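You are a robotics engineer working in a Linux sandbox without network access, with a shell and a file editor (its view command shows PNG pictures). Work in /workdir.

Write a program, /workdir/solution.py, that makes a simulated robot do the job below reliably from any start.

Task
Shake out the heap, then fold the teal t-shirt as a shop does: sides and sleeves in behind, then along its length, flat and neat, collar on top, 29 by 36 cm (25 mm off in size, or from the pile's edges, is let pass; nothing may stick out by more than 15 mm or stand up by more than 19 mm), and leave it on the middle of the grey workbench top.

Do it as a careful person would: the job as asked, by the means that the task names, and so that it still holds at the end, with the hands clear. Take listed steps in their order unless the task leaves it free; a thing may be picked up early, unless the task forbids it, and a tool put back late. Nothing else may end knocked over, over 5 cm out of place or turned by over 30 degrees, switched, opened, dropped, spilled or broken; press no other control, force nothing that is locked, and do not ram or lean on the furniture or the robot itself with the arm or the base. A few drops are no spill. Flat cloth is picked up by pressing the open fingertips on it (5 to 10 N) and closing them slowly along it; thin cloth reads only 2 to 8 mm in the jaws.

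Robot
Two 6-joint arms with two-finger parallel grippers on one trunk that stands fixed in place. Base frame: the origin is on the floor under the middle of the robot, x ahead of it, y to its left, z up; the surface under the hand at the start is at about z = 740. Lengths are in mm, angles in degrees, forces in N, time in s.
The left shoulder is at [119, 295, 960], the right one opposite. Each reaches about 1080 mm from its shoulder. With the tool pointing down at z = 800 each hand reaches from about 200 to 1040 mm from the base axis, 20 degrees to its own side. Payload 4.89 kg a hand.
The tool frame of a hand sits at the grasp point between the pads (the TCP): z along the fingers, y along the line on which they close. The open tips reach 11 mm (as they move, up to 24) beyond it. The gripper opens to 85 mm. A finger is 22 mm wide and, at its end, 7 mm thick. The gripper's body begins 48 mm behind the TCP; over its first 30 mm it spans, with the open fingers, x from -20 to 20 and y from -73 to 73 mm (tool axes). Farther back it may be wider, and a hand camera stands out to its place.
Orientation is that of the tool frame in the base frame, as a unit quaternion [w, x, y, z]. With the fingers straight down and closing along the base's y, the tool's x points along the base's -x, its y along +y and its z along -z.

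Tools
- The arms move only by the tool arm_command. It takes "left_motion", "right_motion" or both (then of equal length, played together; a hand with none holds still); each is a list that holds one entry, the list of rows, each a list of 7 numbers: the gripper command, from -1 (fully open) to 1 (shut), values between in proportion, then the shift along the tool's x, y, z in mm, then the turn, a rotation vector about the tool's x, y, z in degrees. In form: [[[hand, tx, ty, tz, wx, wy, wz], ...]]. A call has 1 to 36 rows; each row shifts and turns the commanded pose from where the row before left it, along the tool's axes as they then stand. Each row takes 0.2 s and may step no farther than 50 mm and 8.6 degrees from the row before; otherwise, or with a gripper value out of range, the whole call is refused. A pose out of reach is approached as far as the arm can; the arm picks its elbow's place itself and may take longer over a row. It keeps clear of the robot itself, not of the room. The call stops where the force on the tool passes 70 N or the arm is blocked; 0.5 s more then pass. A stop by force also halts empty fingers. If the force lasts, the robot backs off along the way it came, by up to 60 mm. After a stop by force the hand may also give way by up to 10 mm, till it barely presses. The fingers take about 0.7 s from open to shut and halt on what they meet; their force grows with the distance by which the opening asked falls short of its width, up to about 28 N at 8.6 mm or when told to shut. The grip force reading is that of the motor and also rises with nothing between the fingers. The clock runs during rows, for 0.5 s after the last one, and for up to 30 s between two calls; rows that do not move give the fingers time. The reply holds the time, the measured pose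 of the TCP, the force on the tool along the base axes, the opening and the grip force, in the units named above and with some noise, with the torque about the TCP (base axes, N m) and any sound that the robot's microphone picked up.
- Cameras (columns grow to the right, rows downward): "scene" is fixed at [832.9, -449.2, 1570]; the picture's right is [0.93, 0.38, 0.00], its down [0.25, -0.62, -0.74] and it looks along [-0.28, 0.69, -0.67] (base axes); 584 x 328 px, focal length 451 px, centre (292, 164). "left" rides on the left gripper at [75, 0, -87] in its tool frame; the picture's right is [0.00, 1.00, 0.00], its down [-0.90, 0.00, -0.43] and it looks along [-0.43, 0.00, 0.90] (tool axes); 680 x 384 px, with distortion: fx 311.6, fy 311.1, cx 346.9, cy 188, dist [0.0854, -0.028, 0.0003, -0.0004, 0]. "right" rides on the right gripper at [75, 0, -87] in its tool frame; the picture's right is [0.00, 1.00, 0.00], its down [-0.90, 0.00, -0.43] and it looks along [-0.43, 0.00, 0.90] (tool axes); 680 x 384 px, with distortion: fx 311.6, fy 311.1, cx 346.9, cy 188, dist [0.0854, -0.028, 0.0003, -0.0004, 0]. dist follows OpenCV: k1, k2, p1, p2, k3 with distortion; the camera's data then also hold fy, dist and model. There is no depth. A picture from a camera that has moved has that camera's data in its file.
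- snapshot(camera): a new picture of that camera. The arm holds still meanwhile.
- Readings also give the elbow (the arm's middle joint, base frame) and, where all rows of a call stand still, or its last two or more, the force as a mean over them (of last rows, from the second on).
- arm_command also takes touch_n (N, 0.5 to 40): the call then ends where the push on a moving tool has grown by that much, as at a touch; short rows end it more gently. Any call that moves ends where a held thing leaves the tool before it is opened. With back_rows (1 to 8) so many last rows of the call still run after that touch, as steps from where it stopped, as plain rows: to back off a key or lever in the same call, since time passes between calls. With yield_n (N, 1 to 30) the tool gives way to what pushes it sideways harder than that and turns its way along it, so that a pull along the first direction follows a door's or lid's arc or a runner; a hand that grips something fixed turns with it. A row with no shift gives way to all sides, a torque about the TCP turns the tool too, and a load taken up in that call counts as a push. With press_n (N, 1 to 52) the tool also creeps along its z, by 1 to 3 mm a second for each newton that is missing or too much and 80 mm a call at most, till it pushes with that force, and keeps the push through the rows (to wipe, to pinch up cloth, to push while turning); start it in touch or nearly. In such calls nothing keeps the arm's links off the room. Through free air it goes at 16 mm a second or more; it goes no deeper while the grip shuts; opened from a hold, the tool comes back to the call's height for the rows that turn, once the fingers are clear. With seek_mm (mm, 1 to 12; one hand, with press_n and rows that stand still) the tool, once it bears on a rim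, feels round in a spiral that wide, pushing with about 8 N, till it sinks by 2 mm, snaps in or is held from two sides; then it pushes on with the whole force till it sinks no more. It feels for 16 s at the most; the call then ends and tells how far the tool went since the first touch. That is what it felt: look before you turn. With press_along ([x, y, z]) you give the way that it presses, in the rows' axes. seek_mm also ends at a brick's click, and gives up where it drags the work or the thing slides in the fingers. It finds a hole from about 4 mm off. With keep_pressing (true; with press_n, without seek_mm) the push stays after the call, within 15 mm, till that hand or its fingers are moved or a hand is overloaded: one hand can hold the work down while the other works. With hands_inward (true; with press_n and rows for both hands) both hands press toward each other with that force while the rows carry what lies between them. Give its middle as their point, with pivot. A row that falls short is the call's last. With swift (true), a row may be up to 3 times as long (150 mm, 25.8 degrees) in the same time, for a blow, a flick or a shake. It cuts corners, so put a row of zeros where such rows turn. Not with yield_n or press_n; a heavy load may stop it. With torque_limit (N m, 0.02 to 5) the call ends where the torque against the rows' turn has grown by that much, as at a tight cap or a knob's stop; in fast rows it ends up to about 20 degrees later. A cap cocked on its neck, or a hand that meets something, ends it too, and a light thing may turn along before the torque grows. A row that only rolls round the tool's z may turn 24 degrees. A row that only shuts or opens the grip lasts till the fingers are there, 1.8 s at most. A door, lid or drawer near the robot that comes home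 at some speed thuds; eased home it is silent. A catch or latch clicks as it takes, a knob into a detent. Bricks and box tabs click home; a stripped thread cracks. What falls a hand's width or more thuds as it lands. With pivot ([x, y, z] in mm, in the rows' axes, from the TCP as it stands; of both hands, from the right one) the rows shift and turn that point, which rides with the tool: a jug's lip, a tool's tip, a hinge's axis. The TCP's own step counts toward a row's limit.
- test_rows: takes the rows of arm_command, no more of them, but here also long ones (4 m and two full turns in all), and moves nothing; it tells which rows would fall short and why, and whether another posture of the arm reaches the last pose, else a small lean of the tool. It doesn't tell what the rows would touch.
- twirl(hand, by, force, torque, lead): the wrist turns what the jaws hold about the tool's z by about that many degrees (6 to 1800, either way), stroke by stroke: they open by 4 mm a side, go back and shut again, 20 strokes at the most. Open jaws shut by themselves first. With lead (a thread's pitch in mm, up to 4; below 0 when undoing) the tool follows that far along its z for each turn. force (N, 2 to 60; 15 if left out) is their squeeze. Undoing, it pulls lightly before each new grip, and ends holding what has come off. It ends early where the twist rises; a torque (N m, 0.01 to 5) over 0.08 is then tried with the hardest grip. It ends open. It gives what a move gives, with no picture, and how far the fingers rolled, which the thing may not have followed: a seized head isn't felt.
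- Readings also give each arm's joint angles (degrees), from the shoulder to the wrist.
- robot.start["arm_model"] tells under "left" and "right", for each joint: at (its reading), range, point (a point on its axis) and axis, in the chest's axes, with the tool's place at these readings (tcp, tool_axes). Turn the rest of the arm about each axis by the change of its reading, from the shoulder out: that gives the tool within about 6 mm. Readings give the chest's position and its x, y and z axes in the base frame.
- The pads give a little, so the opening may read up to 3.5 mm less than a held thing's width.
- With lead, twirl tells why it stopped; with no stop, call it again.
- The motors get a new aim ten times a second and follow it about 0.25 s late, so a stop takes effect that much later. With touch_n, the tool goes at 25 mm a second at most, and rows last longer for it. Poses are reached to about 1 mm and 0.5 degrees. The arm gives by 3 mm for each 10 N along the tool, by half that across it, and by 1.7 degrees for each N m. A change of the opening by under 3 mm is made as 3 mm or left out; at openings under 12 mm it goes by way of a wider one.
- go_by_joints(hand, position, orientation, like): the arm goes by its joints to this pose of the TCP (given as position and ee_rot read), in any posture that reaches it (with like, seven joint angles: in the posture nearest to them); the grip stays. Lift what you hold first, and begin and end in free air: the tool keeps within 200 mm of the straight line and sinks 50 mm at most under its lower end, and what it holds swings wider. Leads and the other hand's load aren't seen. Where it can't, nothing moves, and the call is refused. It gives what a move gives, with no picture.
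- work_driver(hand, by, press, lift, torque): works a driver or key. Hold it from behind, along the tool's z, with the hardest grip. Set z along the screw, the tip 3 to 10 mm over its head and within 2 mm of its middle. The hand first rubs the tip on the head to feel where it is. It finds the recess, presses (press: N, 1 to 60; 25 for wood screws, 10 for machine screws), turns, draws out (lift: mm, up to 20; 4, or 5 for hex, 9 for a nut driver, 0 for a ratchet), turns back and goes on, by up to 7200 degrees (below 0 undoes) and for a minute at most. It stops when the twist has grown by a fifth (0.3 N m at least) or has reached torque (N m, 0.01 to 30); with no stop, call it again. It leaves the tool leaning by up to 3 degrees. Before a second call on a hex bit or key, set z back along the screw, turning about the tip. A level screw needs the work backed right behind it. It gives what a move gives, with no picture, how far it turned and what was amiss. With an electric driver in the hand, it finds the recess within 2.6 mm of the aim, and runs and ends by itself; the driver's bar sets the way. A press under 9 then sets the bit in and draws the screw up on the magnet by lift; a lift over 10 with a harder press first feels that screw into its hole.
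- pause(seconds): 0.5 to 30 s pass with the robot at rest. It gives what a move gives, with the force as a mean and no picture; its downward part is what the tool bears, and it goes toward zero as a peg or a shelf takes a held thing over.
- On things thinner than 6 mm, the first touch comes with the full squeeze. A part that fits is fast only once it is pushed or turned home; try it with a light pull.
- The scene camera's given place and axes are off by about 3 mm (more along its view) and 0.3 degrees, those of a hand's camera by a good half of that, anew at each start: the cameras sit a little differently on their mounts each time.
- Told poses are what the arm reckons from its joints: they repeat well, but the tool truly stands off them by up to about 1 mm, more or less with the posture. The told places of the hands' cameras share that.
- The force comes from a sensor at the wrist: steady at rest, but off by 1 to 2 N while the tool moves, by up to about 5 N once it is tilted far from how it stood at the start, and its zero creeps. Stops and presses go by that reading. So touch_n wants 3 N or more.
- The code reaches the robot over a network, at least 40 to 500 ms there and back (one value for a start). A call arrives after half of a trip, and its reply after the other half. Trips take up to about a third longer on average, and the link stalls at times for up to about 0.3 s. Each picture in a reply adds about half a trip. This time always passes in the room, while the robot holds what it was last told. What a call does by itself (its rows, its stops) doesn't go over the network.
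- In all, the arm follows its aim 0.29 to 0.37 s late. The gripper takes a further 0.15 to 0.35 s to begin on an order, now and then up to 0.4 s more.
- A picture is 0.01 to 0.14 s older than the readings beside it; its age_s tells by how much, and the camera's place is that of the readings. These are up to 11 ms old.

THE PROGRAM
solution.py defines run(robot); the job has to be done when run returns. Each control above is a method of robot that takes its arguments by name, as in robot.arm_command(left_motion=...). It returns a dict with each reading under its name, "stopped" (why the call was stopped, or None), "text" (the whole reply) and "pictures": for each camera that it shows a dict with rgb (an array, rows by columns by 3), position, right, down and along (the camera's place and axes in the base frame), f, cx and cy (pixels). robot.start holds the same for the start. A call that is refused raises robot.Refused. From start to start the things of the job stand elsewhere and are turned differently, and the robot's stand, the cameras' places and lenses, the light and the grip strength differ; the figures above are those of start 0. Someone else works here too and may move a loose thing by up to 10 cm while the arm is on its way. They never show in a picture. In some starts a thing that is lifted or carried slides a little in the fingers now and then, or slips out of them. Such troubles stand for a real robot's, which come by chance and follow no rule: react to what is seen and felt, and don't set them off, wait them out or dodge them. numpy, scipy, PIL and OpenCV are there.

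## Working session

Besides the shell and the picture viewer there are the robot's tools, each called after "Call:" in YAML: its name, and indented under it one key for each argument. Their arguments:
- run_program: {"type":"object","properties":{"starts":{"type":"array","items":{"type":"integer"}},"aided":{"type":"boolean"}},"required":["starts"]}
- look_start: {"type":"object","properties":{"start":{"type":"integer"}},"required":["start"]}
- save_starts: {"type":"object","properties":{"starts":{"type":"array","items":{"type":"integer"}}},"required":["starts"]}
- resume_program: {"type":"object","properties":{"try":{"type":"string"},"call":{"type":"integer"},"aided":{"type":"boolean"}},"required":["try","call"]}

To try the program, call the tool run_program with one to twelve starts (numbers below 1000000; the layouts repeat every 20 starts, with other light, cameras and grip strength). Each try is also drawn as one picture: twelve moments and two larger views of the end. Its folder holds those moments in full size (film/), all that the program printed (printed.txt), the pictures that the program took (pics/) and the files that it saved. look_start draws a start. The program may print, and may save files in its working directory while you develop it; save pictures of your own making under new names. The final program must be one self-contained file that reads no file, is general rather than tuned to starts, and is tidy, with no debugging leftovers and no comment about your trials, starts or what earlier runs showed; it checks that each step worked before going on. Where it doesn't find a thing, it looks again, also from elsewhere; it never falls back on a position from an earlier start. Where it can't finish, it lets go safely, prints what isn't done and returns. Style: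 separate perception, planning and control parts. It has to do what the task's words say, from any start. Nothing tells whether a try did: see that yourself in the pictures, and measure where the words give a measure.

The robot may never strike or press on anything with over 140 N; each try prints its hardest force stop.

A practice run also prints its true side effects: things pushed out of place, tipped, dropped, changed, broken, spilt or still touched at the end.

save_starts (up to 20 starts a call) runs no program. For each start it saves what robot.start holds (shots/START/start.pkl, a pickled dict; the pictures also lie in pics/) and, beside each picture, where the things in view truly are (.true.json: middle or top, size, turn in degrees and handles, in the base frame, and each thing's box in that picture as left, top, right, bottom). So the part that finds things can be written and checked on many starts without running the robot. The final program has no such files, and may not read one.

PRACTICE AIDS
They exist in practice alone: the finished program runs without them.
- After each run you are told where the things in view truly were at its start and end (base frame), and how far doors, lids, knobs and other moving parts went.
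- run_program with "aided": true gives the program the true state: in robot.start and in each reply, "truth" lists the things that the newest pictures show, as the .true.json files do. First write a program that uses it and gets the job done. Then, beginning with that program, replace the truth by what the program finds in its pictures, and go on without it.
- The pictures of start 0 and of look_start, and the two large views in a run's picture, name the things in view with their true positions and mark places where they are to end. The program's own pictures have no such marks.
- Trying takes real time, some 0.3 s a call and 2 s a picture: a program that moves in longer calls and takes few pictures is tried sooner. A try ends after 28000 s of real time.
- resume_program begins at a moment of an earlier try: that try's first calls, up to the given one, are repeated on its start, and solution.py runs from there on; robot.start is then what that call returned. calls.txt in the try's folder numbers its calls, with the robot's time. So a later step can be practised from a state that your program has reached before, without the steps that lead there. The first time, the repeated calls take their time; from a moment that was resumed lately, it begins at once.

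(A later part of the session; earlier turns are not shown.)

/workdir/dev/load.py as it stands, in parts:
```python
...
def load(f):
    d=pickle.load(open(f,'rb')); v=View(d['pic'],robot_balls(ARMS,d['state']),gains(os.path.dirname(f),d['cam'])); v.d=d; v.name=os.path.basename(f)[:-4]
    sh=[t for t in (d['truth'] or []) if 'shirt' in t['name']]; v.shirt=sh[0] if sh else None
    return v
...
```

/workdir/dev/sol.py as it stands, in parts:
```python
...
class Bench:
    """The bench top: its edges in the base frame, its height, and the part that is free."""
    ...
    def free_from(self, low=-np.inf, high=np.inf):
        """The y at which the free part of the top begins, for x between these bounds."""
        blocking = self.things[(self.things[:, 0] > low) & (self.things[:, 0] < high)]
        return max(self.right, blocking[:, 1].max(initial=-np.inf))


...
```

```bash
cd /workdir/dev; cat parts/l_plan.py parts/m_control.py; cat x1.py; cat build.py devlog.py
```

```text
# =============================================================================
# Planning: where to take hold of the shirt
# =============================================================================

PILE_WIDTH, PILE_LENGTH = 290.0, 360.0
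FOLD_U = PILE_WIDTH / 2 + 3
PINCH_OPENING = 45.0
Spot = namedtuple("Spot", "point closing")
Hold = namedtuple("Hold", "spots side on_line")


def tip_spot(mask, direction):
    point, inwards = tip_towards(mask, unit(direction))
    return Spot(point, inwards + 90)


def end_spot(layout, place, u, v, way, within=22.0):
    """A spot just inside the shirt's top edge (way 1) or hem (way -1), if the edge is where it should be."""
    off = layout.edge_along(place.at(u, v), way * place.up, within)
    return None if off is None else Spot(place.at(u, v + way * (off - 20)), place.angle + 90)


def top_spots(layout, side):
    """Spots at the collar end of one side, as (cost, spot, on the fold line)."""
    place, matched, spots = layout.top, layout.matched, []
    sure = matched["shoulder", side] + matched["neck", side] + 0.5 * matched["cuff", side]
    for cost, u in ((0.0, FOLD_U), (1.5, NECK_SIDE[0] + 15)):
        spot = end_spot(layout, place, side * u, shoulder_height(u), 1)
        if spot and sure > 0.6:
            spots.append((cost + max(0.0, 2 - sure), spot, u == FOLD_U))
    tip = tip_spot(layout.mask, side * layout.whole.axes[0] + 0.8 * layout.whole.up)
    u, v = layout.whole.own(tip.point)
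    if v > 400 and side * u > 60:
        spots.append((5 - matched["cuff", side], tip, False))
    return spots


def hem_spots(layout, side):
    """Spots at the hem of one side, as (cost, spot, on the fold line)."""
    place, matched, spots = layout.bottom, layout.matched, []
    spot = end_spot(layout, place, side * FOLD_U, 0, -1)
    if spot and matched["hem", side] > 0.6 and matched["side", side] > 0.5:
        spots.append((2 - matched["hem", side] - matched["side", side], spot, True))
    tip = tip_spot(layout.mask, 0.7 * side * layout.whole.axes[0] - layout.whole.up)
    u, v = layout.whole.own(tip.point)
    if v < 220 and side * u > 0:
        spots.append((1.2 + norm(vec(side * u, v) - HEM_CORNER) / 150, tip, False))
    return spots


def pinch_poses(arms, bench, spots, opening=PINCH_OPENING, near_yaw=70, most_skew=45):
    """The best poses for pinching these spots at once; None if the hands cannot get there."""
    for count in (1, 45):
        choices = []
        for hand, spot in spots.items():
            found = pinch_choices(arms[hand], vec(*spot.point, bench.top), spot.closing, opening, near_yaw, most_skew)
            choices.append([(cost, pose, [arm_balls(arms[hand], raised(pose, height)) for height in (0, 70)])
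                            for cost, pose in islice(found, count)])
            if not choices[-1]:
                return None
        for pair in sorted(product(*choices), key=lambda pair: sum(choice[0] for choice in pair)):
            if len(pair) < 2 or all(gap_between(*balls) > 18 for balls in zip(pair[0][2], pair[1][2])):
                return {hand: choice[1] for hand, choice in zip(spots, pair)}
    return None


def is_new(spots, tried):
    return not any(all(norm(spot.point - old[hand].point) < 25 for hand, spot in spots.items() if hand in old)
                   for old in tried if old.keys() == spots.keys())


def choose_side_hold(layout, arms, tried):
    """The best hold along a side of the shirt, one hand at each end; None if there is none within reach."""
    options = []
    for side in (1, -1):
        for (top_cost, top, top_on), (hem_cost, hem, hem_on) in product(top_spots(layout, side), hem_spots(layout, side)):
            for left, right in ((top, hem), (hem, top)):
                spots = {"left": left, "right": right}
                poses = is_new(spots, tried) and pinch_poses(arms, layout.bench, spots)
                swing = abs(wrap(bearing(left.point - right.point) - 90))
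                if poses and swing < 125:
                    lean = max(norm(pose[3:5]) for pose in poses.values())
                    cost = top_cost + hem_cost + lean / 40 + swing / 120 + 0.2 * (left is top)
                    options.append((cost, Hold(spots, side, top_on and hem_on)))
    return min(options, key=lambda option: option[0])[1] if options else None


def overhangs(layout, hold):
    """How far the shirt will reach beyond the right hand and down from the line between the hands, and whether
    its narrow part will hang on the robot's side."""
    right, left = (layout.whole.own(hold.spots[hand].point) for hand in ("right", "left"))
    along = unit(right - left)
    across = (WHOLE.points - right) @ left_of(along)
    flap_near = hold.side * layout.whole.axes[0] @ left_of(hold.spots["left"].point - hold.spots["right"].point) > 0
    return min(110.0, float(np.max((WHOLE.points - right) @ along))), float(np.abs(across).max()), bool(flap_near)


def choose_tips(layout, arms, tried):
    """Two neighbouring tips of a half-spread shirt for the two hands; None if it has none within reach."""
    hull = to_base(cv2.convexHull(cv2.findNonZero(layout.mask.astype(np.uint8)))[:, 0])
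    gaps = spatial.distance.cdist(hull, hull)
    ends = hull[list(np.unravel_index(np.argmax(gaps), gaps.shape))]
    aside = (hull - ends[0]) @ left_of(unit(ends[1] - ends[0]))
    if np.abs(aside).max() < 170:
        return None
    third = tip_spot(layout.mask, left_of(unit(ends[1] - ends[0])) * np.sign(aside[np.argmax(np.abs(aside))]))
    for end, other in sorted((ends, ends[::-1]), key=lambda pair: pair[0][1]):
        tip = tip_spot(layout.mask, end - other)
        for spots in ({"left": third, "right": tip}, {"left": tip, "right": third}):
            if (norm(tip.point - third.point) > 280 and is_new(spots, tried)
                    and pinch_poses(arms, layout.bench, spots, most_skew=90)):
                return spots
    return None


def choose_tip(layout, arms, attempt):
    """A tip that sticks far out of the heap and that the left hand reaches; another one at each attempt."""
    cloth = GRID[layout.mask]
    middle = cloth.mean(0)
    first = bearing(cloth[np.argmax(np.linalg.norm(cloth - middle, axis=1))] - middle)
    for step in range(attempt, attempt + 12):
        spots = {"left": tip_spot(layout.mask & layout.bench.area(12), heading(first + 137 * step))}
        if pinch_poses(arms, layout.bench, spots, most_skew=90):
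            return spots
    raise OutOfReach("the shirt lies out of reach")


def folded_side(layout):
    """The side (1 or -1) that is folded in on its line while the other lies flat and the print shows; else None."""
    for side in (1, -1):
        edge = layout.side_edge(side, PILE_WIDTH / 2)
        if (layout.known and layout.print_area > 2500 and layout.side_is_flat(-side) and len(edge) > 11
                and np.abs(np.polyval(np.polyfit(*edge.T, 1), [0, 640]) - PILE_WIDTH / 2).max() < 25):
            return side
    return None


def second_side_spots(layout, side):
    """Spots at shoulder and hem that lie one pile's width from the folded side; None if an edge is astray."""
    line = np.polyfit(*layout.side_edge(side, PILE_WIDTH / 2).T, 1)
    spots = []
    for place, way, v in ((layout.top, 1, shoulder_height(FOLD_U)), (layout.bottom, -1, 0.0)):
        u = place.own(layout.whole.at(side * (np.polyval(line, v) - PILE_WIDTH - 5), v))[0]
        spots.append(end_spot(layout, place, u, shoulder_height(u) if way > 0 else 0, way))
    return None if None in spots else dict(zip(HANDS, sorted(spots, key=lambda spot: -spot.point[1])))


# =============================================================================
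# Control: moving the hands and taking pictures
# =============================================================================

class Rig:
    """The robot as the job uses it: poses in the base frame in, readings out."""

    def __init__(self, robot):
        self.robot = robot
        self.readings = robot.start
        chest = np.array(robot.start["chest position"], float)
        self.arms = {hand: Arm(hand, robot.start["arm_model"][hand], chest) for hand in HANDS}
        self.jaws = {hand: min(OPEN, self.width(hand)) for hand in HANDS}
        self.gains = {}

    def width(self, hand):
        return self.readings[hand + "_width"]

    def force(self, hand):
        return np.array(self.readings[hand + "_wrist_force"], float)

    def pose(self, hand):
        w, x, y, z = self.readings[hand + "_ee_rot"]
        lean, yaw = lean_and_yaw(Rotation.from_quat([x, y, z, w]).as_matrix())
        pose = vec(*self.readings[hand + "_position"], *lean, yaw)
        roll = self.arms[hand].side * self.readings[hand + "_joint angles"][6]
        pose[5] += 360 * round((roll - self.arms[hand].links(pose)[2]) / 360)
        return pose

    def view(self, camera):
        picture = self.robot.snapshot(camera=camera)["pictures"][camera]
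        return View(picture, robot_balls(self.arms, self.readings), self.gains.get(camera, 1.0))

    def move(self, *legs, **options):
        """Play legs in turn. A leg maps hands to a pose, or to a pose and a jaw opening;
        "speed" (mm a row) or "rows" set its pace, "ease" spreads the jaws' move over it."""
        hands = [hand for hand in HANDS if any(hand in leg for leg in legs)]
        now = {hand: np.append(self.pose(hand), self.jaws[hand]) for hand in hands}
        tracks = {hand: [] for hand in hands}
        swift = any(leg.get("speed", 45) > 48 for leg in legs)
        for leg in legs:
            goal = {hand: np.append(leg.get(hand, []), now[hand][len(leg.get(hand, [])):]) for hand in hands}
            count = leg.get("rows", 1)
            for hand in hands:
                change = goal[hand] - now[hand]
                count = max(count, int(np.ceil(norm(change[:3]) / leg.get("speed", 45))),
                            int(np.ceil(np.hypot(norm(change[3:5]), change[5]) / (20 if swift else 6.6))))
            for hand in hands:
                for step in range(1, count + 1):
                    state = now[hand] + (goal[hand] - now[hand]) * step / count
                    state[6] = state[6] if leg.get("ease") else goal[hand][6]
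                    tracks[hand].append(state)
            now = goal
        return self.play(tracks, **({"swift": True} if swift else {}), **options)

    def play(self, tracks, **options):
        """Run equally long tracks of states (pose and jaw opening); tells why they stopped early, if so."""
        length = len(next(iter(tracks.values())))
        for first in range(0, length, 36):
            motions = {}
            for hand, track in tracks.items():
                last, rows = self.pose(hand), []
                for state in track[first:first + 36]:
                    axes = tool_axes(last)
                    spin = Rotation.from_matrix(axes.T @ tool_axes(state)).as_rotvec(degrees=True)
                    rows.append([float(np.clip(1 - 2 * state[6] / OPEN, -1, 1)),
                                 *(axes.T @ (state[:3] - last[:3])).tolist(), *spin.tolist()])
                    last = state
                motions[hand + "_motion"] = [rows]
                self.jaws[hand] = float(last[6])
            self.readings = self.robot.arm_command(**motions, **options)
            if self.readings["stopped"]:
                return self.readings["stopped"]
        return None
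import json,glob
def next_case():
    lines=open('/workdir/dev/queue.txt').read().strip().split('\n')
    open('/workdir/dev/queue.txt','w').write('\n'.join(lines[1:])+'\n')
    return eval('dict(%s)'%lines[0])
def saved_views(run,names,arms,gains):
    out=[]
    for n in names:
        d=pickle.load(open('/workdir/runs/%s/%s.pkl'%(run,n),'rb')); out.append(View(d['pic'],robot_balls(arms,d['state']),gains[d['cam']]))
    return out
class X(Job):
    def restore(s,run):
        *e,things,s.rig.gains=pickle.load(open('/workdir/runs/%s/bench.pkl'%run,'rb')); s.bench=Bench(*e); s.bench.things=things
    def pinch(s,spots,opening=PINCH_OPENING,other={},skew=45,near_yaw=70,above=4,force=7):
        rig,b=s.rig,s.bench
        poses=pinch_poses(s.arms,b,spots,opening,near_yaw,skew)
        if poses is None: raise Mishap('unreachable pinch')
        log('pinch',{h:p.round().tolist() for h,p in poses.items()})
        down={h:raised(p,above) for h,p in poses.items()}
        legs=s.travel({**{h:raised(p,70) for h,p in poses.items()},**other})
        for leg in legs: leg.update({h:[*leg[h],opening] for h in poses})
        rig.move(*legs,{**{h:raised(p,12) for h,p in down.items()},'speed':60},down)
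        s.arrived(down)
        for _ in range(3):
            if all(rig.force(h)[2]>2.5 for h in poses): break
            rig.move({**{h:raised(rig.pose(h),-0.5) for h in poses},'rows':2},press_n=force)
        rise=tip_depth(0)-tip_depth(opening); P={h:rig.pose(h) for h in poses}
        rig.move({**{h:raised(P[h],-0.4) for h in P},'rows':2},{**{h:[*raised(P[h],rise),SHUT] for h in P},'rows':4},press_n=force)
        weak=[h for h in P if rig.readings[h+'_grasp_force']<12]
        if weak and s.C.get('regrip'):
            rig.move({**{h:[*raised(rig.pose(h),1),14] for h in weak},'rows':3},{**{h:[*raised(rig.pose(h),1.5),SHUT] for h in weak},'rows':3})
        s.holding(poses)
    def fold_length(s,strip):
        rig,b,C=s.rig,s.bench,s.C; p=strip.place; v=strip.top-C.get('top',350)
        mid=(strip.side_at(1,v)+strip.side_at(-1,v))/2
        own={side:vec(mid+side*C['u'],v) for side in(-1,1)}
        sides=dict(zip(HANDS,sorted(own,key=lambda k:-p.at(*own[k])[0])))
        if C.get('single'): sides={'left':sides['left']}
        spots={h:Spot(p.at(*own[k]),p.angle) for h,k in sides.items()}
        s.pinch(spots,opening=C.get('open',48),near_yaw=0,above=4,force=C.get('force',7),skew=C.get('skew',45),other={} if len(sides)==2 else air_poses(s.arms,{'right':vec(450,-250,1200)},{'right':180}))
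        H=C.get('H',345); e=C.get('e',3); va=v+C.get('go',340); v1=va-C.get('back',370)
        steps=[(v+3,35),(v+(va-v)*0.1,100),(v+(va-v)*0.5,H*0.75),(va,H),(va-50,H-25),(va-200,170),(v1+50,60),(v1+15,30),(v1,24)]
        tips=[{h:vec(*p.at(own[k][0]+k*e*min(z/100,1),w)+vec(C.get('dx',-50)*np.clip((i-1)/2,0,1),0),b.top+z) for h,k in sides.items()} for i,(w,z) in enumerate(steps)]
        f,g=C.get('up',45),C.get('down',45); speeds=[35,f,f,f,g,g,g,min(g,45),20]
        if 'tilt' in C:
            P=s.poses(); legs=[]
            for t,(w,z),sp in zip(tips,steps,speeds):
                leg={h:tip_pose(t[h],P[h][3:5]-k*p.axes[0]*C['tilt']*np.clip((z-30)/70,0,1),P[h][5],SHUT) for h,k in sides.items()}
                log('   ',{h:(q.round().tolist(),s.arms[h].reaches(q)) for h,q in leg.items()},len(leg)>1 and round(clearance(s.arms,leg)))
                legs.append({**leg,'speed':sp})
        else: legs=s.carry(tips,speeds)
        if C.get('peek'): rig.move(*legs[:4]); rig.view('scene'); legs=legs[4:]
        rig.move(*legs); s.holding(sides); s.release(list(sides),30)
    def report(s,angle):
        layout=s.look(18); o=s.measure(layout,angle,'PILE'); w=o.sides[1]-o.sides[0]
        sh=s.robot.shirt(); c=np.array(sh['corners'])[:,:2] if sh else None
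        line='%s | widths %s len %.0f mid %s'%(s.C,[int(np.median(a)) for a in np.array_split(w,5)],o.length,o.middle.round())
        if sh: line+=' | true sides %s top %d hem %.0f'%(np.linalg.norm(c-np.roll(c,1,0),axis=1).round(),sh['top_z'],norm(np.subtract(*sh['own_corners'][:2])))
        print(line); open('/workdir/dev/results.txt','a').write(os.getcwd().split('/')[-1]+' '+line+'\n')
        return o
def run(robot):
    s=X(Logged(robot)); s.C=next_case(); run_='011_start16'; s.restore(run_)
    layout=Layout(PlanView(saved_views(run_,['s067_left','s068_right','s069_scene'],s.arms,s.rig.gains),750),s.bench)
    strip=s.measure(layout,-89,'STRIP')
    s.fold_length(strip); o=s.report(strip.place.angle)
    if s.C.get('press'):
        for dv in (-110,0,110):
            pts={h:o.place.at(k*125,(o.top+o.bottom)/2+dv) for h,k in(('left',-1),('right',1))}
            if pts['left'][0]<pts['right'][0]: pts={'left':pts['right'],'right':pts['left']}
            poses=pinch_poses(s.arms,s.bench,{h:Spot(q,o.place.angle) for h,q in pts.items()},45,0,45)
            s.rig.move(*s.travel({h:raised(q,70) for h,q in poses.items()},45),{h:raised(q,8) for h,q in poses.items()})
            s.rig.move({**{h:raised(s.rig.pose(h),-0.5) for h in HANDS},'rows':6},press_n=25)
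            s.rig.move(s.lift(HANDS,70))
        s.report(strip.place.angle)
"""build.py EXP... : solution.py = parts + experiment files (development build)"""
import sys,glob
src=''.join(open(f).read() for f in sorted(glob.glob('/workdir/dev/parts/*.py')))
open('/workdir/dev/sol.py','w').write(src)
if len(sys.argv)>1:
    src+='\n\nimport sys; sys.path.insert(0,"/workdir/dev")\nfrom devlog import Logged\n'+''.join(open(f).read() for f in sys.argv[1:])
    open('/workdir/solution.py','w').write(src)
"""Development only: wraps the robot to log calls, pictures and truth."""
import time,pickle,numpy as np
class Logged:
    def __init__(s,robot):
        s._r=robot; s.Refused=robot.Refused; s.t0=time.time(); s.n=0; s.k=0
        s.start=dict(robot.start); s.last=s.start; s.truth=s.start.get('truth')
        if 'arm_model' not in s.start:
            s.start['arm_model']=pickle.load(open('/workdir/shots/0/start.pkl','rb'))['arm_model']
    def shirt(s):
        sh=[t for t in (s.truth or []) if 'shirt' in t['name']]
        return sh[0] if sh else None
    def __getattr__(s,name):
        f=getattr(s._r,name)
        def g(**kw):
            t=time.time(); r=f(**kw); s.k+=1
            if r.get('truth'): s.truth=r['truth']
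            if name=='snapshot':
                cam=kw['camera']
                pickle.dump(dict(pic=r['pictures'][cam],truth=r.get('truth'),state={k:v for k,v in s.last.items() if k not in('pictures','text')},cam=cam),open('s%03d_%s.pkl'%(s.k,cam),'wb'))
                sh=s.shirt()
                log('  #%d snap'%s.k,cam,'' if not sh or not r.get('truth') else 'oc %s neck %s open %.2f top %d'%(np.array(sh['own_corners'],int).tolist(),np.array(sh['neck'],int).tolist(),sh['lies_open'],sh['top_z']))
            elif 'time' in r:
                hs=[h for h in('left','right') if h+'_motion' in kw]
                log('  #%d [%4.0f +%.0f] t=%.1f (+%.1f, %s rows)'%(s.k,time.time()-s.t0,time.time()-t,r['time'],r['time']-s.last.get('time',0),len(kw[hs[0]+'_motion'][0]) if hs else name),{k:v for k,v in kw.items() if 'motion' not in k} or '',*['%s %s F%s w%.1f g%.0f'%(h[0].upper(),np.round(r[h+'_position']).astype(int).tolist(),r[h+'_wrist_force'],r[h+'_width'],r[h+'_grasp_force']) for h in hs],r['stopped'] or '',*[l for l in r['text'].split('\n') if not l.startswith(('left_','right_','time','chest','left joints','right joints','stopped'))])
                s.last=r
            return r
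        return g
def log(*a):
    with open('log.txt','a') as f: print(*a,file=f)
```

```bash
cd /workdir/dev; cat fake.py t10.py planshow.py load.py res.sh fitshow.py; ls ../runs; ls ../runs/011_start18 | head -80; nproc; free -g
```

```text
"""A kinematic stand-in for the robot: catches crashes and bad rows before a real run."""
import pickle,numpy as np,sys,os,glob
from scipy.spatial.transform import Rotation as Rot
sys.path.insert(0,'/workdir/dev')
import sol
class Fake:
    class Refused(Exception): pass
    def __init__(s,k,pics):
        s.start=pickle.load(open('/workdir/shots/%d/start.pkl'%k,'rb')); s.r={k:v for k,v in s.start.items() if k!='pictures'}
        s.arms={h:sol.Arm(h,s.start['arm_model'][h],np.array(s.start['chest position'])) for h in sol.HANDS}
        s.pics=pics; s.at={}; s.yaw={h:0 for h in sol.HANDS}
    def arm_command(s,**kw):
        r=dict(s.r); n=0; T={}
        for h in sol.HANDS:
            if h+'_motion' not in kw: continue
            rows=kw[h+'_motion'][0][:4 if 'touch_n' in kw else 99]; n=len(rows); assert 1<=n<=36
            p=np.array(r[h+'_position']); q=r[h+'_ee_rot']; R=Rot.from_quat([*q[1:],q[0]]); f=3 if kw.get('swift') else 1
            for i,row in enumerate(rows):
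                assert np.linalg.norm(row[1:4])<=50*f and np.linalg.norm(row[4:])<=8.6*f and abs(row[0])<=1,(h,i,row)
                p=p+R.apply(row[1:4]); R=R*Rot.from_rotvec(row[4:],degrees=True)
                l,y=sol.lean_and_yaw(R.as_matrix()); s.yaw[h]+=sol.wrap(y-s.yaw[h]); pose=sol.vec(*p,*l,s.yaw[h])
                T.setdefault(h,[]).append(pose)
                if not s.arms[h].reaches(pose,-3): print('UNREACHABLE',h,i,pose.round().tolist(),np.round(np.linalg.norm(s.arms[h].links(pose)[0]-s.arms[h].base)),np.round(s.arms[h].links(pose)[2:],2))
            q=R.as_quat(); r[h+'_position']=p.tolist(); r[h+'_ee_rot']=[q[3],*q[:3]]; r[h+'_width']=max(4,(1-row[0])*42.5); r[h+'_grasp_force']=30 if row[0]>0.95 else 0
            j=list(r[h+'_joint angles']); j[6]=s.arms[h].side*s.arms[h].links(pose)[2]; r[h+'_joint angles']=j
            r[h+'_wrist_force']=[0,0,7 if 'press_n' in kw else 0]
        for h in T: s.at[h]=T[h][-1]
        if len(s.at)==2:
            g=[sol.clearance(s.arms,{h:T[h][i] if h in T else s.at[h] for h in sol.HANDS}) for i in range(n)]
            if min(g)<15: print('ARMS CLOSE',np.round(g).astype(int).tolist(),{h:T[h][int(np.argmin(g))].round().tolist() for h in T})
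        r['time']+=n*0.2+0.8; r['stopped']='touch' if 'touch_n' in kw else None; r['text']=''; s.r=r; return r
    def pause(s,seconds): return s.r
    def snapshot(s,camera): return {'pictures':{camera:s.pics(camera)}}
import sys,os,pickle,shutil; sys.path.insert(0,'/workdir/dev'); sys.path.insert(0,'/workdir')
from fake import Fake
os.makedirs('/tmp/dry_start16',exist_ok=True); os.chdir('/tmp/dry_start16'); open('log.txt','w')
shutil.copy('/workdir/dev/queue.txt','/tmp/queue.bak'); res=open('/workdir/dev/results.txt').read() if os.path.exists('/workdir/dev/results.txt') else ''
import solution
P={c:pickle.load(open('/workdir/runs/011_start16/%s_%s.pkl'%(n,c),'rb')) for n,c in(('s082','left'),('s083','right'),('s084','scene'))}
try:
  for _ in open('/tmp/queue.bak').read().strip().split('\n'):
    f=Fake(16,lambda c:P[c]['pic']); st=pickle.load(open('/workdir/runs/011_start16/s069_scene.pkl','rb'))['state']; f.r.update(st); f.start.update(st); f.yaw={"left":180,"right":180}
    solution.run(f)
finally:
    shutil.copy('/tmp/queue.bak','/workdir/dev/queue.txt'); open('/workdir/dev/results.txt','w').write(res)
"""planshow.py out cols scale run:group ... : plan views (cropped round the cloth) with truth marks"""
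from load import *
ims=[];labs=[]
for a in sys.argv[4:]:
    run,g=a.split(':'); base=run; run='/workdir/runs/'+run; G=[x for x in groups(run) if len(x)>=3]; vs=[]
    for f in G[int(g)]:
        d=pickle.load(open(f,'rb')); v=View(d['pic'],robot_balls(ARMS,d['state'])); v.rgb*=np.float32(v.grey_gains(vec(700,250),740)); vs.append(v)
    sh=[t for t in (d['truth'] or []) if 'shirt' in t['name']]
    pl=PlanView(vs,758); im=picture(pl); m=pl.cloth(); truth_marks(im,sh[0] if sh else None)
    c=to_cell(GRID[m].mean(0)).astype(int); r=int(max(110,np.abs(to_cell(GRID[m])-c).max()+10))
    g=im.astype(np.float32); g=np.clip((g-40)*1.7,0,255).astype(np.uint8)
    ims.append(np.pad(g,((r,r),(r,r),(0,0)))[c[1]:c[1]+2*r,c[0]:c[0]+2*r]); labs.append(a)
mont(ims,int(sys.argv[2]),sys.argv[1],float(sys.argv[3]),labs)
import sys,pickle,glob,time,os; sys.path.insert(0,'/workdir/dev')
from sol import *; from mont import mont
_s=pickle.load(open('/workdir/shots/0/start.pkl','rb'))
ARMS={h:Arm(h,_s['arm_model'][h],np.array(_s['chest position'])) for h in HANDS}
GAINS={}
def gains(run,cam):
    k=(run.split('start')[-1],cam)
    if k not in GAINS:
        f=sorted(glob.glob(run+'/s[0-9]*%s.pkl'%cam))[0]; d=pickle.load(open(f,'rb'))
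        GAINS[k]=d['gains'] if d.get('gains') is not None else View(d['pic'],robot_balls(ARMS,d['state'])).grey_gains(vec(700,250),740)
    return GAINS[k]
def load(f):
    d=pickle.load(open(f,'rb')); v=View(d['pic'],robot_balls(ARMS,d['state']),gains(os.path.dirname(f),d['cam'])); v.d=d; v.name=os.path.basename(f)[:-4]
    sh=[t for t in (d['truth'] or []) if 'shirt' in t['name']]; v.shirt=sh[0] if sh else None
    return v
def groups(run):
    """snapshots with consecutive call numbers"""
    out=[];last=-9
    for f in sorted(glob.glob(run+'/s[0-9]*.pkl')):
        k=int(os.path.basename(f)[1:4])
        if k!=last+1: out.append([])
        out[-1].append(f); last=k
    return out
def picture(pl): return np.ascontiguousarray(np.clip(pl.merge([v.rgb[...,::-1] for v in pl.views]),0,255).astype(np.uint8))
def poly(im,pts,col,closed=True): cv2.polylines(im,[np.round(to_cell(np.array(pts))*8).astype(np.int32)],closed,col,1,cv2.LINE_AA,3)
def dot(im,p,col,r=3,txt=None):
    c=tuple(np.round(to_cell(np.array(p,float))).astype(int).tolist()); cv2.circle(im,c,r,col,-1)
    if txt: cv2.putText(im,txt,(c[0]+4,c[1]-4),0,0.45,col,1)
def truth_marks(im,sh):
    if sh:
        for p,t in zip(sh['own_corners']+[sh['neck']],['A','B','S','T','N']): dot(im,p[:2],(0,0,255),2,t)
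date; cd /workdir; tail -n $1 dev/results.txt; for r in $(ls -d runs/* | tail -$1); do grep -E "6 rows. ..press_n" $r/log.txt | cut -c1-190; done
cd dev; python planshow.py /tmp/a.png 4 1.6 $(ls ../runs | tail -$1 | sed 's/$/:0/')
"""fitshow.py out cols scale run:groups ... : plan views with the pattern fit and the chosen hold"""
from load import *
def draw_fit(im,p,col):
    full=np.vstack([HALF_OUTLINE,HALF_OUTLINE[::-1]*(-1,1)])
    for a,b in zip(full,np.roll(full,1,0)):
        if a[1]>p.pattern.high and b[1]>p.pattern.high or a[1]<p.pattern.low and b[1]<p.pattern.low: continue
        a=vec(a[0],np.clip(a[1],p.pattern.low,p.pattern.high)); b=vec(b[0],np.clip(b[1],p.pattern.low,p.pattern.high))
        poly(im,[p.at(*a),p.at(*b)],col,False)
def bench_of(run):
    if not os.path.exists(run+'/bench.pkl'): run=sorted(glob.glob('/workdir/runs/*_start%s/bench.pkl'%run.split('start')[-1]))[-1][:-10]
    d=pickle.load(open(run+'/bench.pkl','rb')); b=Bench(*d[:5]); b.things=d[5]; return b
def one(fs,name):
    vs=[load(f) for f in fs]; vs.sort(key=lambda v:not v.on_hand); pl=PlanView(vs,745); im=picture(pl); b=bench_of(os.path.dirname(fs[0]))
    t=time.time(); l=Layout(pl,b); sh=[v.shirt for v in vs if v.shirt]
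    if l.score:
        M=l.matched; hold=choose_side_hold(l,ARMS,[]) if l.known else None
        spots=hold.spots if hold else choose_tips(l,ARMS,[]) if l.share>0.3 else None
        print(name,'sh %.2f'%l.share,'sc %.0f/%.0f ang %.0f'%(l.score,l.rival,l.whole.angle),'pr %.0f'%l.print_area,' '.join('%s %.1f/%.1f'%(k[:4],M[k,-1],M[k,1]) for k in SEAMS),'flat',[k for k in(-1,1) if l.side_is_flat(k)],'folded',folded_side(l),'hold',hold and (hold.side,hold.on_line),'top',sh and sh[-1]['top_z'],'t %.1f'%(time.time()-t))
        if l.known: draw_fit(im,l.top,(0,255,255)); draw_fit(im,l.bottom,(0,200,255))
        for h,s in (spots or {}).items(): dot(im,s.point,(255,0,255) if hold else (255,128,0),4,h[0].upper())
    truth_marks(im,sh[-1] if sh else None)
    c=np.round(to_cell(vec(b.far,b.left))).astype(int); return np.ascontiguousarray(im[c[1]:c[1]+345,c[0]:c[0]+390])
if __name__=='__main__':
    ims=[];lab=[]
    for a in sys.argv[4:]:
        r,g=a.split(':')
        for run in sorted(glob.glob('/workdir/runs/'+r)):
            G=groups(run)
            if g in'*+': G=[x for x in G if len(x)>=3][g=='+':]
            for k in (range(len(G)) if g in'*+' else map(int,g.split(','))):
                if k>=len(G): continue
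                lab.append(run.split('/')[-1].replace('start','')+' '+os.path.basename(G[k][0])[:4]); ims.append(one(G[k],lab[-1]))
    mont(ims,int(sys.argv[2]),sys.argv[1],float(sys.argv[3]),lab)
002_start6
003_start6
004_start1
004_start2
004_start6
005_start0
005_start1
005_start12
005_start13
005_start14
005_start15
005_start2
005_start3
005_start4
005_start5
005_start7
005_start8
006_start0
006_start1
006_start2
006_start3
006_start4
006_start5
007_start0
007_start1
007_start2
007_start3
007_start4
007_start5
008_start0
009_start1
010_start0
010_start1
010_start2
011_start13
011_start14
011_start16
011_start18
011_start20
011_start7
012_start16
013_start16
014_start16
015_start16
016_start16
017_start16
018_start16
bench.pkl
calls.txt
film
film.png
log.txt
pics
printed.txt
s002_left.pkl
s003_right.pkl
s004_scene.pkl
s009_right.pkl
s011_right.pkl
s020_left.pkl
s021_right.pkl
s022_scene.pkl
s033_left.pkl
s034_right.pkl
s035_scene.pkl
s040_right.pkl
s042_right.pkl
s052_left.pkl
s053_right.pkl
s054_scene.pkl
s064_left.pkl
s065_right.pkl
s066_scene.pkl
s076_left.pkl
s077_right.pkl
s078_scene.pkl
s088_left.pkl
s089_right.pkl
s090_scene.pkl
s101_left.pkl
s102_right.pkl
s103_scene.pkl
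s108_right.pkl
s110_right.pkl
s122_left.pkl
s123_right.pkl
s124_scene.pkl
solution.py
2
               total        used        free      shared  buff/cache   available
Mem:               3           0           3           0           0           3
Swap:              0           0           0
```

```bash
cd /workdir/dev; python fitshow.py /tmp/a.png 6 0.8 '011_start16:*' '011_start18:*' '011_start7:*' 2>&1 | cut -c1-220; grep -v "^  #" ../runs/011_start16/log.txt | cut -c1-200 | head -50
```

```text
011_16 s002 sh 0.12 sc 299/296 ang 52 pr 0 hem 0.0/0.0 side 0.0/0.0 cuff 0.8/0.0 shou 0.7/0.0 neck 0.0/0.0 flat [] folded None hold None top 881.0 t 0.1
011_16 s020 sh 0.46 sc 429/228 ang 237 pr 0 hem 0.4/0.9 side 0.7/0.1 cuff 0.0/0.0 shou 0.1/0.0 neck 0.0/0.0 flat [] folded None hold None top 780.0 t 0.2
011_16 s032 sh 0.75 sc 1395/445 ang 179 pr 0 hem 1.0/1.0 side 1.0/1.0 cuff 0.6/0.8 shou 0.0/0.0 neck 0.0/0.0 flat [] folded None hold (-1, False) top 770.0 t 0.3
011_16 s044 sh 0.81 sc 1223/721 ang 286 pr 5562 hem 1.0/0.6 side 1.0/0.0 cuff 0.1/0.0 shou 0.5/0.8 neck 1.0/1.0 flat [-1] folded None hold (-1, True) top 785.0 t 0.3
011_16 s056 sh 0.75 sc 1499/798 ang 272 pr 4806 hem 0.7/1.0 side 0.0/1.0 cuff 0.0/0.8 shou 0.2/1.0 neck 1.0/1.0 flat [1] folded -1 hold (1, True) top 762.0 t 0.3
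011_16 s067 sh 0.56 sc 873/660 ang 270 pr 4700 hem 1.0/0.3 side 1.0/0.0 cuff 0.0/0.0 shou 0.3/0.0 neck 1.0/0.0 flat [] folded None hold (-1, True) top 767.0 t 0.2
011_16 s082 sh 0.33 sc 642/510 ang 36 pr 5125 hem 0.0/0.0 side 0.0/0.2 cuff 0.0/0.7 shou 0.0/0.9 neck 0.0/0.5 flat [] folded None hold None top 785.0 t 0.2
011_18 s002 sh 0.11 sc 287/281 ang 231 pr 0 hem 0.0/0.0 side 0.0/0.0 cuff 0.9/0.0 shou 0.6/0.0 neck 0.0/0.0 flat [] folded None hold None top 881.0 t 0.1
011_18 s020 sh 0.50 sc 283/277 ang 343 pr 0 hem 0.0/0.0 side 0.0/0.0 cuff 0.1/0.2 shou 0.7/0.8 neck 0.8/0.5 flat [] folded None hold None top 789.0 t 0.2
011_18 s033 sh 0.27 sc 390/388 ang 302 pr 0 hem 1.0/0.5 side 0.4/0.0 cuff 0.0/0.0 shou 0.0/0.0 neck 0.0/0.0 flat [] folded None hold None top 823.0 t 0.2
011_18 s052 sh 0.54 sc 875/496 ang 118 pr 81 hem 0.7/1.0 side 0.0/1.0 cuff 0.0/1.0 shou 0.0/0.9 neck 0.0/0.0 flat [1] folded None hold (1, True) top 778.0 t 0.2
011_18 s064 sh 0.75 sc 1294/833 ang 90 pr 0 hem 0.6/1.0 side 0.0/1.0 cuff 0.0/1.0 shou 0.2/1.0 neck 1.0/1.0 flat [1] folded None hold (1, True) top 767.0 t 0.3
011_18 s076 sh 0.80 sc 1301/800 ang 89 pr 0 hem 1.0/0.7 side 1.0/0.0 cuff 1.0/0.0 shou 1.0/0.3 neck 1.0/1.0 flat [-1] folded None hold (-1, True) top 765.0 t 0.4
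011_18 s088 sh 0.78 sc 1686/876 ang 91 pr 1350 hem 1.0/0.6 side 1.0/0.0 cuff 1.0/0.0 shou 1.0/0.3 neck 1.0/1.0 flat [-1] folded None hold (-1, True) top 765.0 t 0.4
011_18 s101 sh 0.27 sc 443/391 ang 93 pr 1256 hem 0.0/0.0 side 0.0/0.0 cuff 0.0/0.0 shou 0.6/0.3 neck 0.8/0.8 flat [] folded None hold None top 811.0 t 0.2
011_18 s122 sh 0.25 sc 487/428 ang 204 pr 1119 hem 0.0/0.6 side 0.0/1.0 cuff 0.0/0.5 shou 0.0/0.2 neck 0.0/0.0 flat [] folded None hold None top 813.0 t 0.1
011_7 s002 sh 0.11 sc 275/245 ang 220 pr 0 hem 0.0/0.0 side 0.0/0.0 cuff 0.0/0.9 shou 0.0/0.6 neck 0.0/0.0 flat [] folded None hold None top 871.0 t 0.1
bench [ 356. 1150. -352.  863.] 60.0
ROUND 0
pinch scheme 1 {'left': [622.0, 358.0, 762.0, -0.0, 0.0, 127.0]}
hang length 692.5125258458662 z 946.6874741541338
pinch scheme 0 {'right': [461.0, 268.0, 762.0, -0.0, 0.0, 106.0]}
taut 689.6
lay near from 948.1313425200788 to 416.0235407129169
LOOK share 0.46 score 429 rival 229 angle 237 print 0 hem 0.4/0.9 side 0.7/0.1 cuff 0.0/0.0 shoulder 0.1/0.0 neck 0.0/0.0
ROUND 1
TIPS
pinch scheme 1 {'left': [696.0, 654.0, 762.0, 0.0, 0.0, 9.0], 'right': [431.0, 106.0, 762.0, -0.0, 0.0, 93.0]}
taut 726.5
lay near from 957.7122724534939 to 416.0235407129169
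LOOK share 0.75 score 1398 rival 451 angle 179 print 0 hem 1.0/1.0 side 1.0/1.0 cuff 0.6/0.8 shoulder 0.0/0.0 neck 0.0/0.0
ROUND 2
HOLD -1 False {'left': [-148.0, 22.0], 'right': [-348.0, 475.0]} face up False over 77 670 False
pinch scheme 0 {'left': [877.0, 325.0, 762.0, 0.0, -0.0, -1.0], 'right': [421.0, 131.0, 762.0, 0.0, 0.0, 75.0]}
taut 579.3000000000001
lay near from 930.7899961622259 to 416.0235407129169
LOOK share 0.81 score 1224 rival 722 angle 286 print 5569 hem 1.0/0.6 side 1.0/0.0 cuff 0.1/0.0 shoulder 0.5/0.8 neck 1.0/1.0
ROUND 3
HOLD -1 True {'left': [-147.0, 38.0], 'right': [-145.0, 621.0]} face up True over 58 512 False
pinch scheme 1 {'left': [668.0, 792.0, 762.0, -0.0, 0.0, 106.0], 'right': [824.0, 217.0, 764.0, 2.0, 35.0, 88.0]}
taut 633.1
lay away from 266.0235407129169 to 831.807062213875
LOOK share 0.75 score 1499 rival 798 angle 272 print 4800 hem 0.7/1.0 side 0.0/1.0 cuff 0.0/0.8 shoulder 0.2/1.0 neck 1.0/1.0
ROUND 4
TUCK -1 {'left': [149.0, 20.0], 'right': [168.0, 620.0]}
pinch scheme 0 {'left': [557.0, 699.0, 762.0, -0.0, 0.0, 95.0], 'right': [560.0, 99.0, 762.0, -0.0, 0.0, 94.0]}
    {'left': [565.0, 699.0, 794.0, 0.0, 0.0, 95.0], 'right': [568.0, 99.0, 794.0, 0.0, 0.0, 94.0]} 284
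    {'left': [597.0, 704.0, 854.0, 0.0, 0.0, 95.0], 'right': [600.0, 96.0, 854.0, 0.0, 0.0, 94.0]} 302
    {'left': [687.0, 714.0, 954.0, 0.0, 0.0, 95.0], 'right': [690.0, 94.0, 954.0, 0.0, 0.0, 94.0]} 322
    {'left': [772.0, 717.0, 1004.0, 0.0, 0.0, 95.0], 'right': [771.0, 97.0, 1004.0, 10.0, 0.0, 94.0]} 310
    {'left': [757.0, 716.0, 979.0, 0.0, 0.0, 95.0], 'right': [756.0, 96.0, 979.0, 10.0, 0.0, 94.0]} 316
    {'left': [667.0, 713.0, 874.0, 0.0, 0.0, 95.0], 'right': [670.0, 93.0, 874.0, 0.0, 0.0, 94.0]} 324
    {'left': [592.0, 708.0, 804.0, 0.0, 0.0, 95.0], 'right': [596.0, 92.0, 804.0, 0.0, 0.0, 94.0]} 303
    {'left': [576.0, 706.0, 778.0, 0.0, 0.0, 95.0], 'right': [580.0, 94.0, 778.0, 0.0, 0.0, 94.0]} 294
LOOK share 0.55 score 915 rival 688 angle 271 print 4700 hem 1.0/0.2 side 1.0/0.0 cuff 0.0/0.0 shoulder 0.3/0.0 neck 0.6/0.3
STRIP width 288 length 680 out 10 angle -89 [700. 393.] sides [16. 16.] print 4700.0
LENGTH {'z': 1, 'inset': 105, 'fs': 80} {-1: [-103.0, 1.0], 1: [103.0, 1.0]}
pinch scheme 1 {'left': [803.0, 406.0, 761.0, 0.0, 0.0, 1.0], 'right': [585.0, 401.0, 764.0, 35.0, 1.0, 1.0]}
    {'left': [805.0, 403.0, 799.0, 0.0, 0.0, 1.0], 'right': [590.0, 392.0, 800.0, 14.0, 14.0, 1.0]} 78
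    {'left': [809.0, 374.0, 864.0, 0.0, 0.0, 1.0], 'right': [587.0, 364.0, 865.0, 14.0, 14.0, 1.0]} 84
    {'left': [801.0, 233.0, 1014.0, 0.0, 0.0, 1.0], 'right': [582.0, 225.0, 1015.0, 7.0, 7.0, 1.0]} 61
    {'left': [751.0, 90.0, 1116.0, 0.0, 0.0, 1.0], 'right': [532.0, 83.0, 1117.0, 7.0, 7.0, 1.0]} 70
    {'left': [709.0, 89.0, 1116.0, 0.0, 0.0, 1.0], 'right': [490.0, 82.0, 1117.0, 7.0, 7.0, 1.0]} 71
    {'left': [707.0, 149.0, 1074.0, 0.0, 0.0, 1.0], 'right': [488.0, 142.0, 1075.0, 7.0, 7.0, 1.0]} 67
    {'left': [704.0, 289.0, 934.0, 0.0, 0.0, 1.0], 'right': [485.0, 282.0, 935.0, 7.0, 7.0, 1.0]} 59
    {'left': [700.0, 414.0, 824.0, 0.0, 0.0, 1.0], 'right': [485.0, 407.0, 825.0, 7.0, 7.0, 1.0]} 53
    {'left': [697.0, 454.0, 794.0, 0.0, 0.0, 1.0], 'right': [483.0, 444.0, 795.0, 14.0, 14.0, 1.0]} 64
```

View /tmp/a.png

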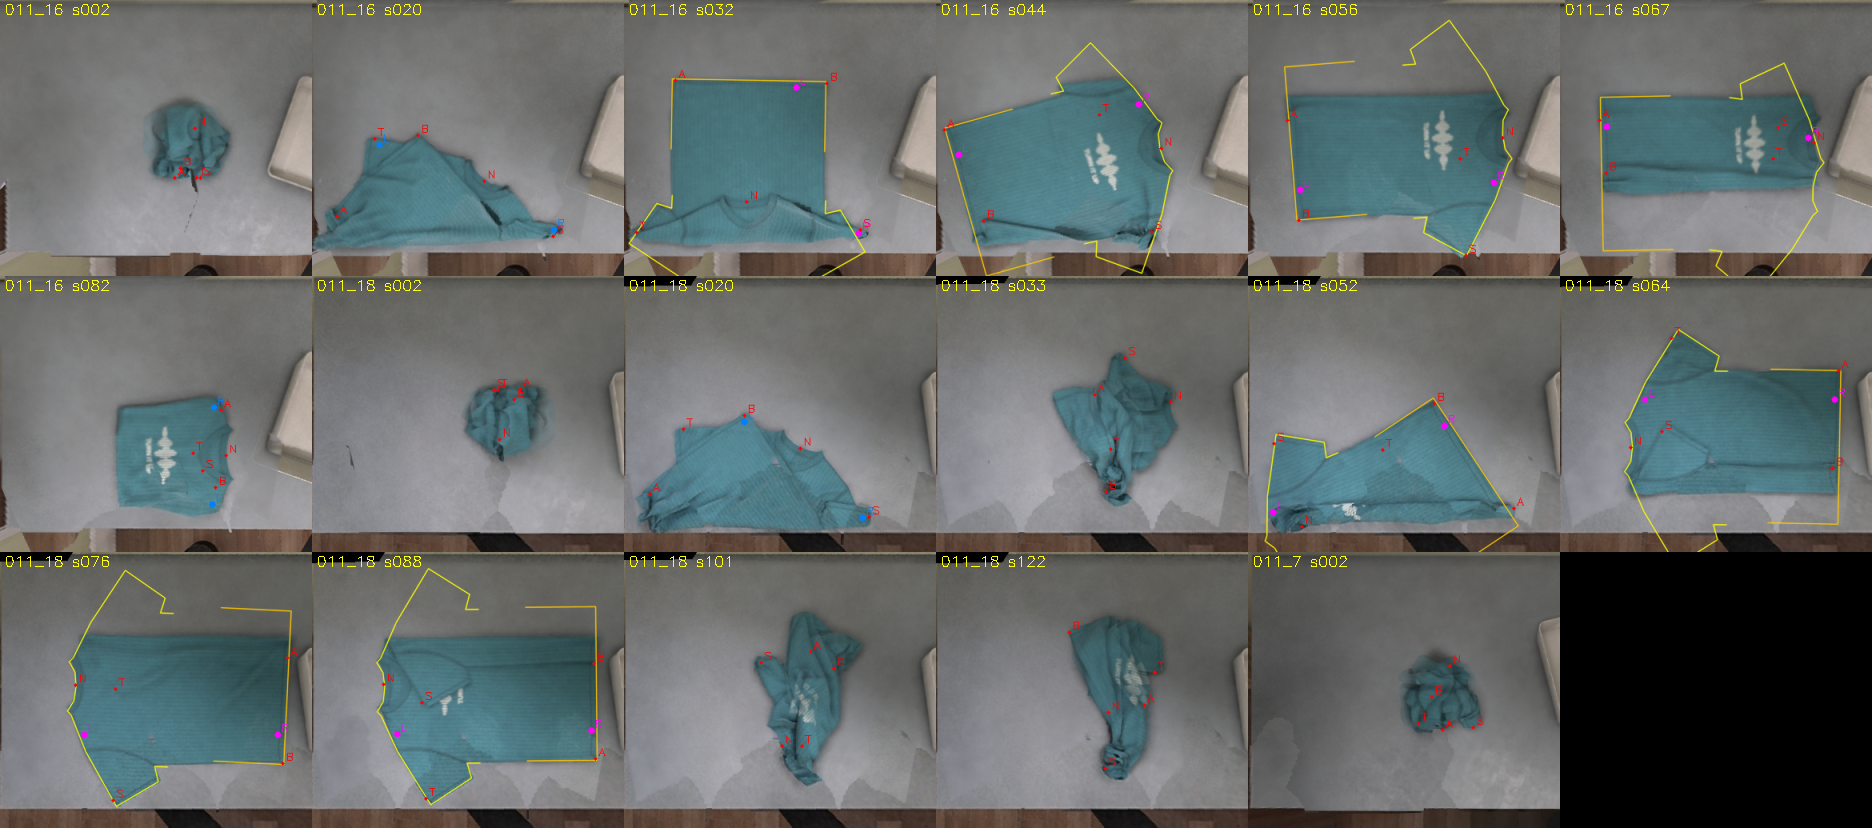

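```bash
cd /workdir/dev; cat > t12.py <<'E'
from load import *
import json
for k in range(20):
    d=json.load(open(glob.glob('/workdir/shots/%d/pics/*scene.true.json'%k)[0]))
    if k==0: print(d)
    T=d if isinstance(d,list) else d.get('things',d)
    print(k,[(t['name'][:10],np.round(t.get('middle',t.get('top'))).astype(int).tolist(),t.get('turn')) for t in T])
E
python t12.py | cut -c1-1800
```

```text
{'time_s': 0.0, 'things': [{'name': 'teal t-shirt', 'centre': [592.0, 276.0, 786.0], 'corners': [[637.0, 159.0, 750.0], [679.0, 362.0, 808.0], [497.0, 377.0, 755.0], [511.0, 181.0, 745.0]], 'top_z': 881.0, 'own_corners': [[494.0, 319.0, 742.0], [525.0, 300.0, 741.0], [495.0, 237.0, 770.0], [496.0, 250.0, 744.0]], 'lies_open': 0.12, 'neck': [650.0, 255.0, 819.0], 'box': [267, 152, 362, 248]}, {'name': 'washing basket', 'centre': [801.0, -118.0, 775.0], 'size': [300.0, 232.0, 70.0], 'yaw': -173.0, 'tilt': 0, 'foot_top_z': [740.0, 810.0], 'box': [273, 299, 406, 328]}]}AttributeError: 'NoneType' object has no attribute 'rint'

The above exception was the direct cause of the following exception:

Traceback (most recent call last):
  File "/workdir/dev/t12.py", line 7, in <module>
    print(k,[(t['name'][:10],np.round(t.get('middle',t.get('top'))).astype(int).tolist(),t.get('turn')) for t in T])
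                             ~~~~~~~~^^^^^^^^^^^^^^^^^^^^^^^^^^^^^^
TypeError: loop of ufunc does not support argument 0 of type NoneType which has no callable rint method
```

```bash
cd /workdir/dev; cat > t12.py <<'E'
from load import *
import json
for k in range(20):
    d=json.load(open(glob.glob('/workdir/shots/%d/pics/*scene.true.json'%k)[0]))['things']
    b=[t for t in d if 'basket' in t['name']]; s=d[0]
    top=None
    if b:
        b=b[0]; a=np.radians(b['yaw']); top=b['centre'][1]+abs(np.sin(a))*150+abs(np.cos(a))*116
    f=sorted(glob.glob('/workdir/runs/*_start%d/bench.pkl'%k))
    B=None
    if f:
        q=pickle.load(open(f[-1],'rb')); B=Bench(*q[:5]); B.things=q[5]
    print(k,'heap',s['centre'][:2],'basket',b and (b['centre'][:2],b['yaw'],round(top)),B and 'near %.0f yc %.0f ff %.0f'%(B.near,B.middle[1],B.free_from()))
E
python t12.py; cat ../runs/011_start16/calls.txt | head -5; cat ../runs/011_start16/printed.txt | head
```

```text
0 heap [592.0, 276.0] basket ([801.0, -118.0], -173.0, 15) near 247 yc 262 ff 42
1 heap [589.0, 285.0] basket ([735.0, -160.0], 178.0, -39) near 233 yc 266 ff -5
2 heap [651.0, 105.0] basket ([647.0, -302.0], 173.0, -169) near 285 yc 109 ff -138
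3 heap [749.0, 213.0] basket ([716.0, -173.0], 154.0, -3) near 389 yc 210 ff 22
4 heap [792.0, 276.0] basket ([851.0, -168.0], -159.0, -6) near 447 yc 264 ff 12
5 heap [751.0, 105.0] basket [] near 382 yc 113 ff -188
6 heap [639.0, 335.0] basket ([839.0, -122.0], -157.0, 43) None
7 heap [689.0, 185.0] basket ([781.0, -268.0], -165.0, -117) near 345 yc 165 ff -92
8 heap [792.0, 276.0] basket [] None
9 heap [749.0, 213.0] basket ([863.0, -173.0], -171.0, -35) None
10 heap [739.0, 185.0] basket [] None
11 heap [749.0, 213.0] basket ([864.0, -186.0], 166.0, -37) None
12 heap [749.0, 313.0] basket ([758.0, -111.0], 176.0, 15) None
13 heap [792.0, 176.0] basket ([757.0, -261.0], 180.0, -145) near 441 yc 155 ff -105
14 heap [741.0, 326.0] basket ([722.0, -97.0], 160.0, 63) near 396 yc 314 ff 88
15 heap [792.0, 276.0] basket ([918.0, -127.0], -177.0, -3) None
16 heap [692.0, 276.0] basket ([707.0, -123.0], 161.0, 36) near 356 yc 256 ff 60
17 heap [751.0, 255.0] basket ([898.0, -130.0], -180.0, -14) None
18 heap [649.0, 213.0] basket ([636.0, -240.0], -172.0, -104) near 295 yc 211 ff -80
19 heap [640.0, 335.0] basket ([707.0, -155.0], -172.0, -19) None
1 3.0 s arm_command
2 3.0 s snapshot
3 3.2 s snapshot
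4 3.3 s snapshot
5 6.2 s arm_command
```

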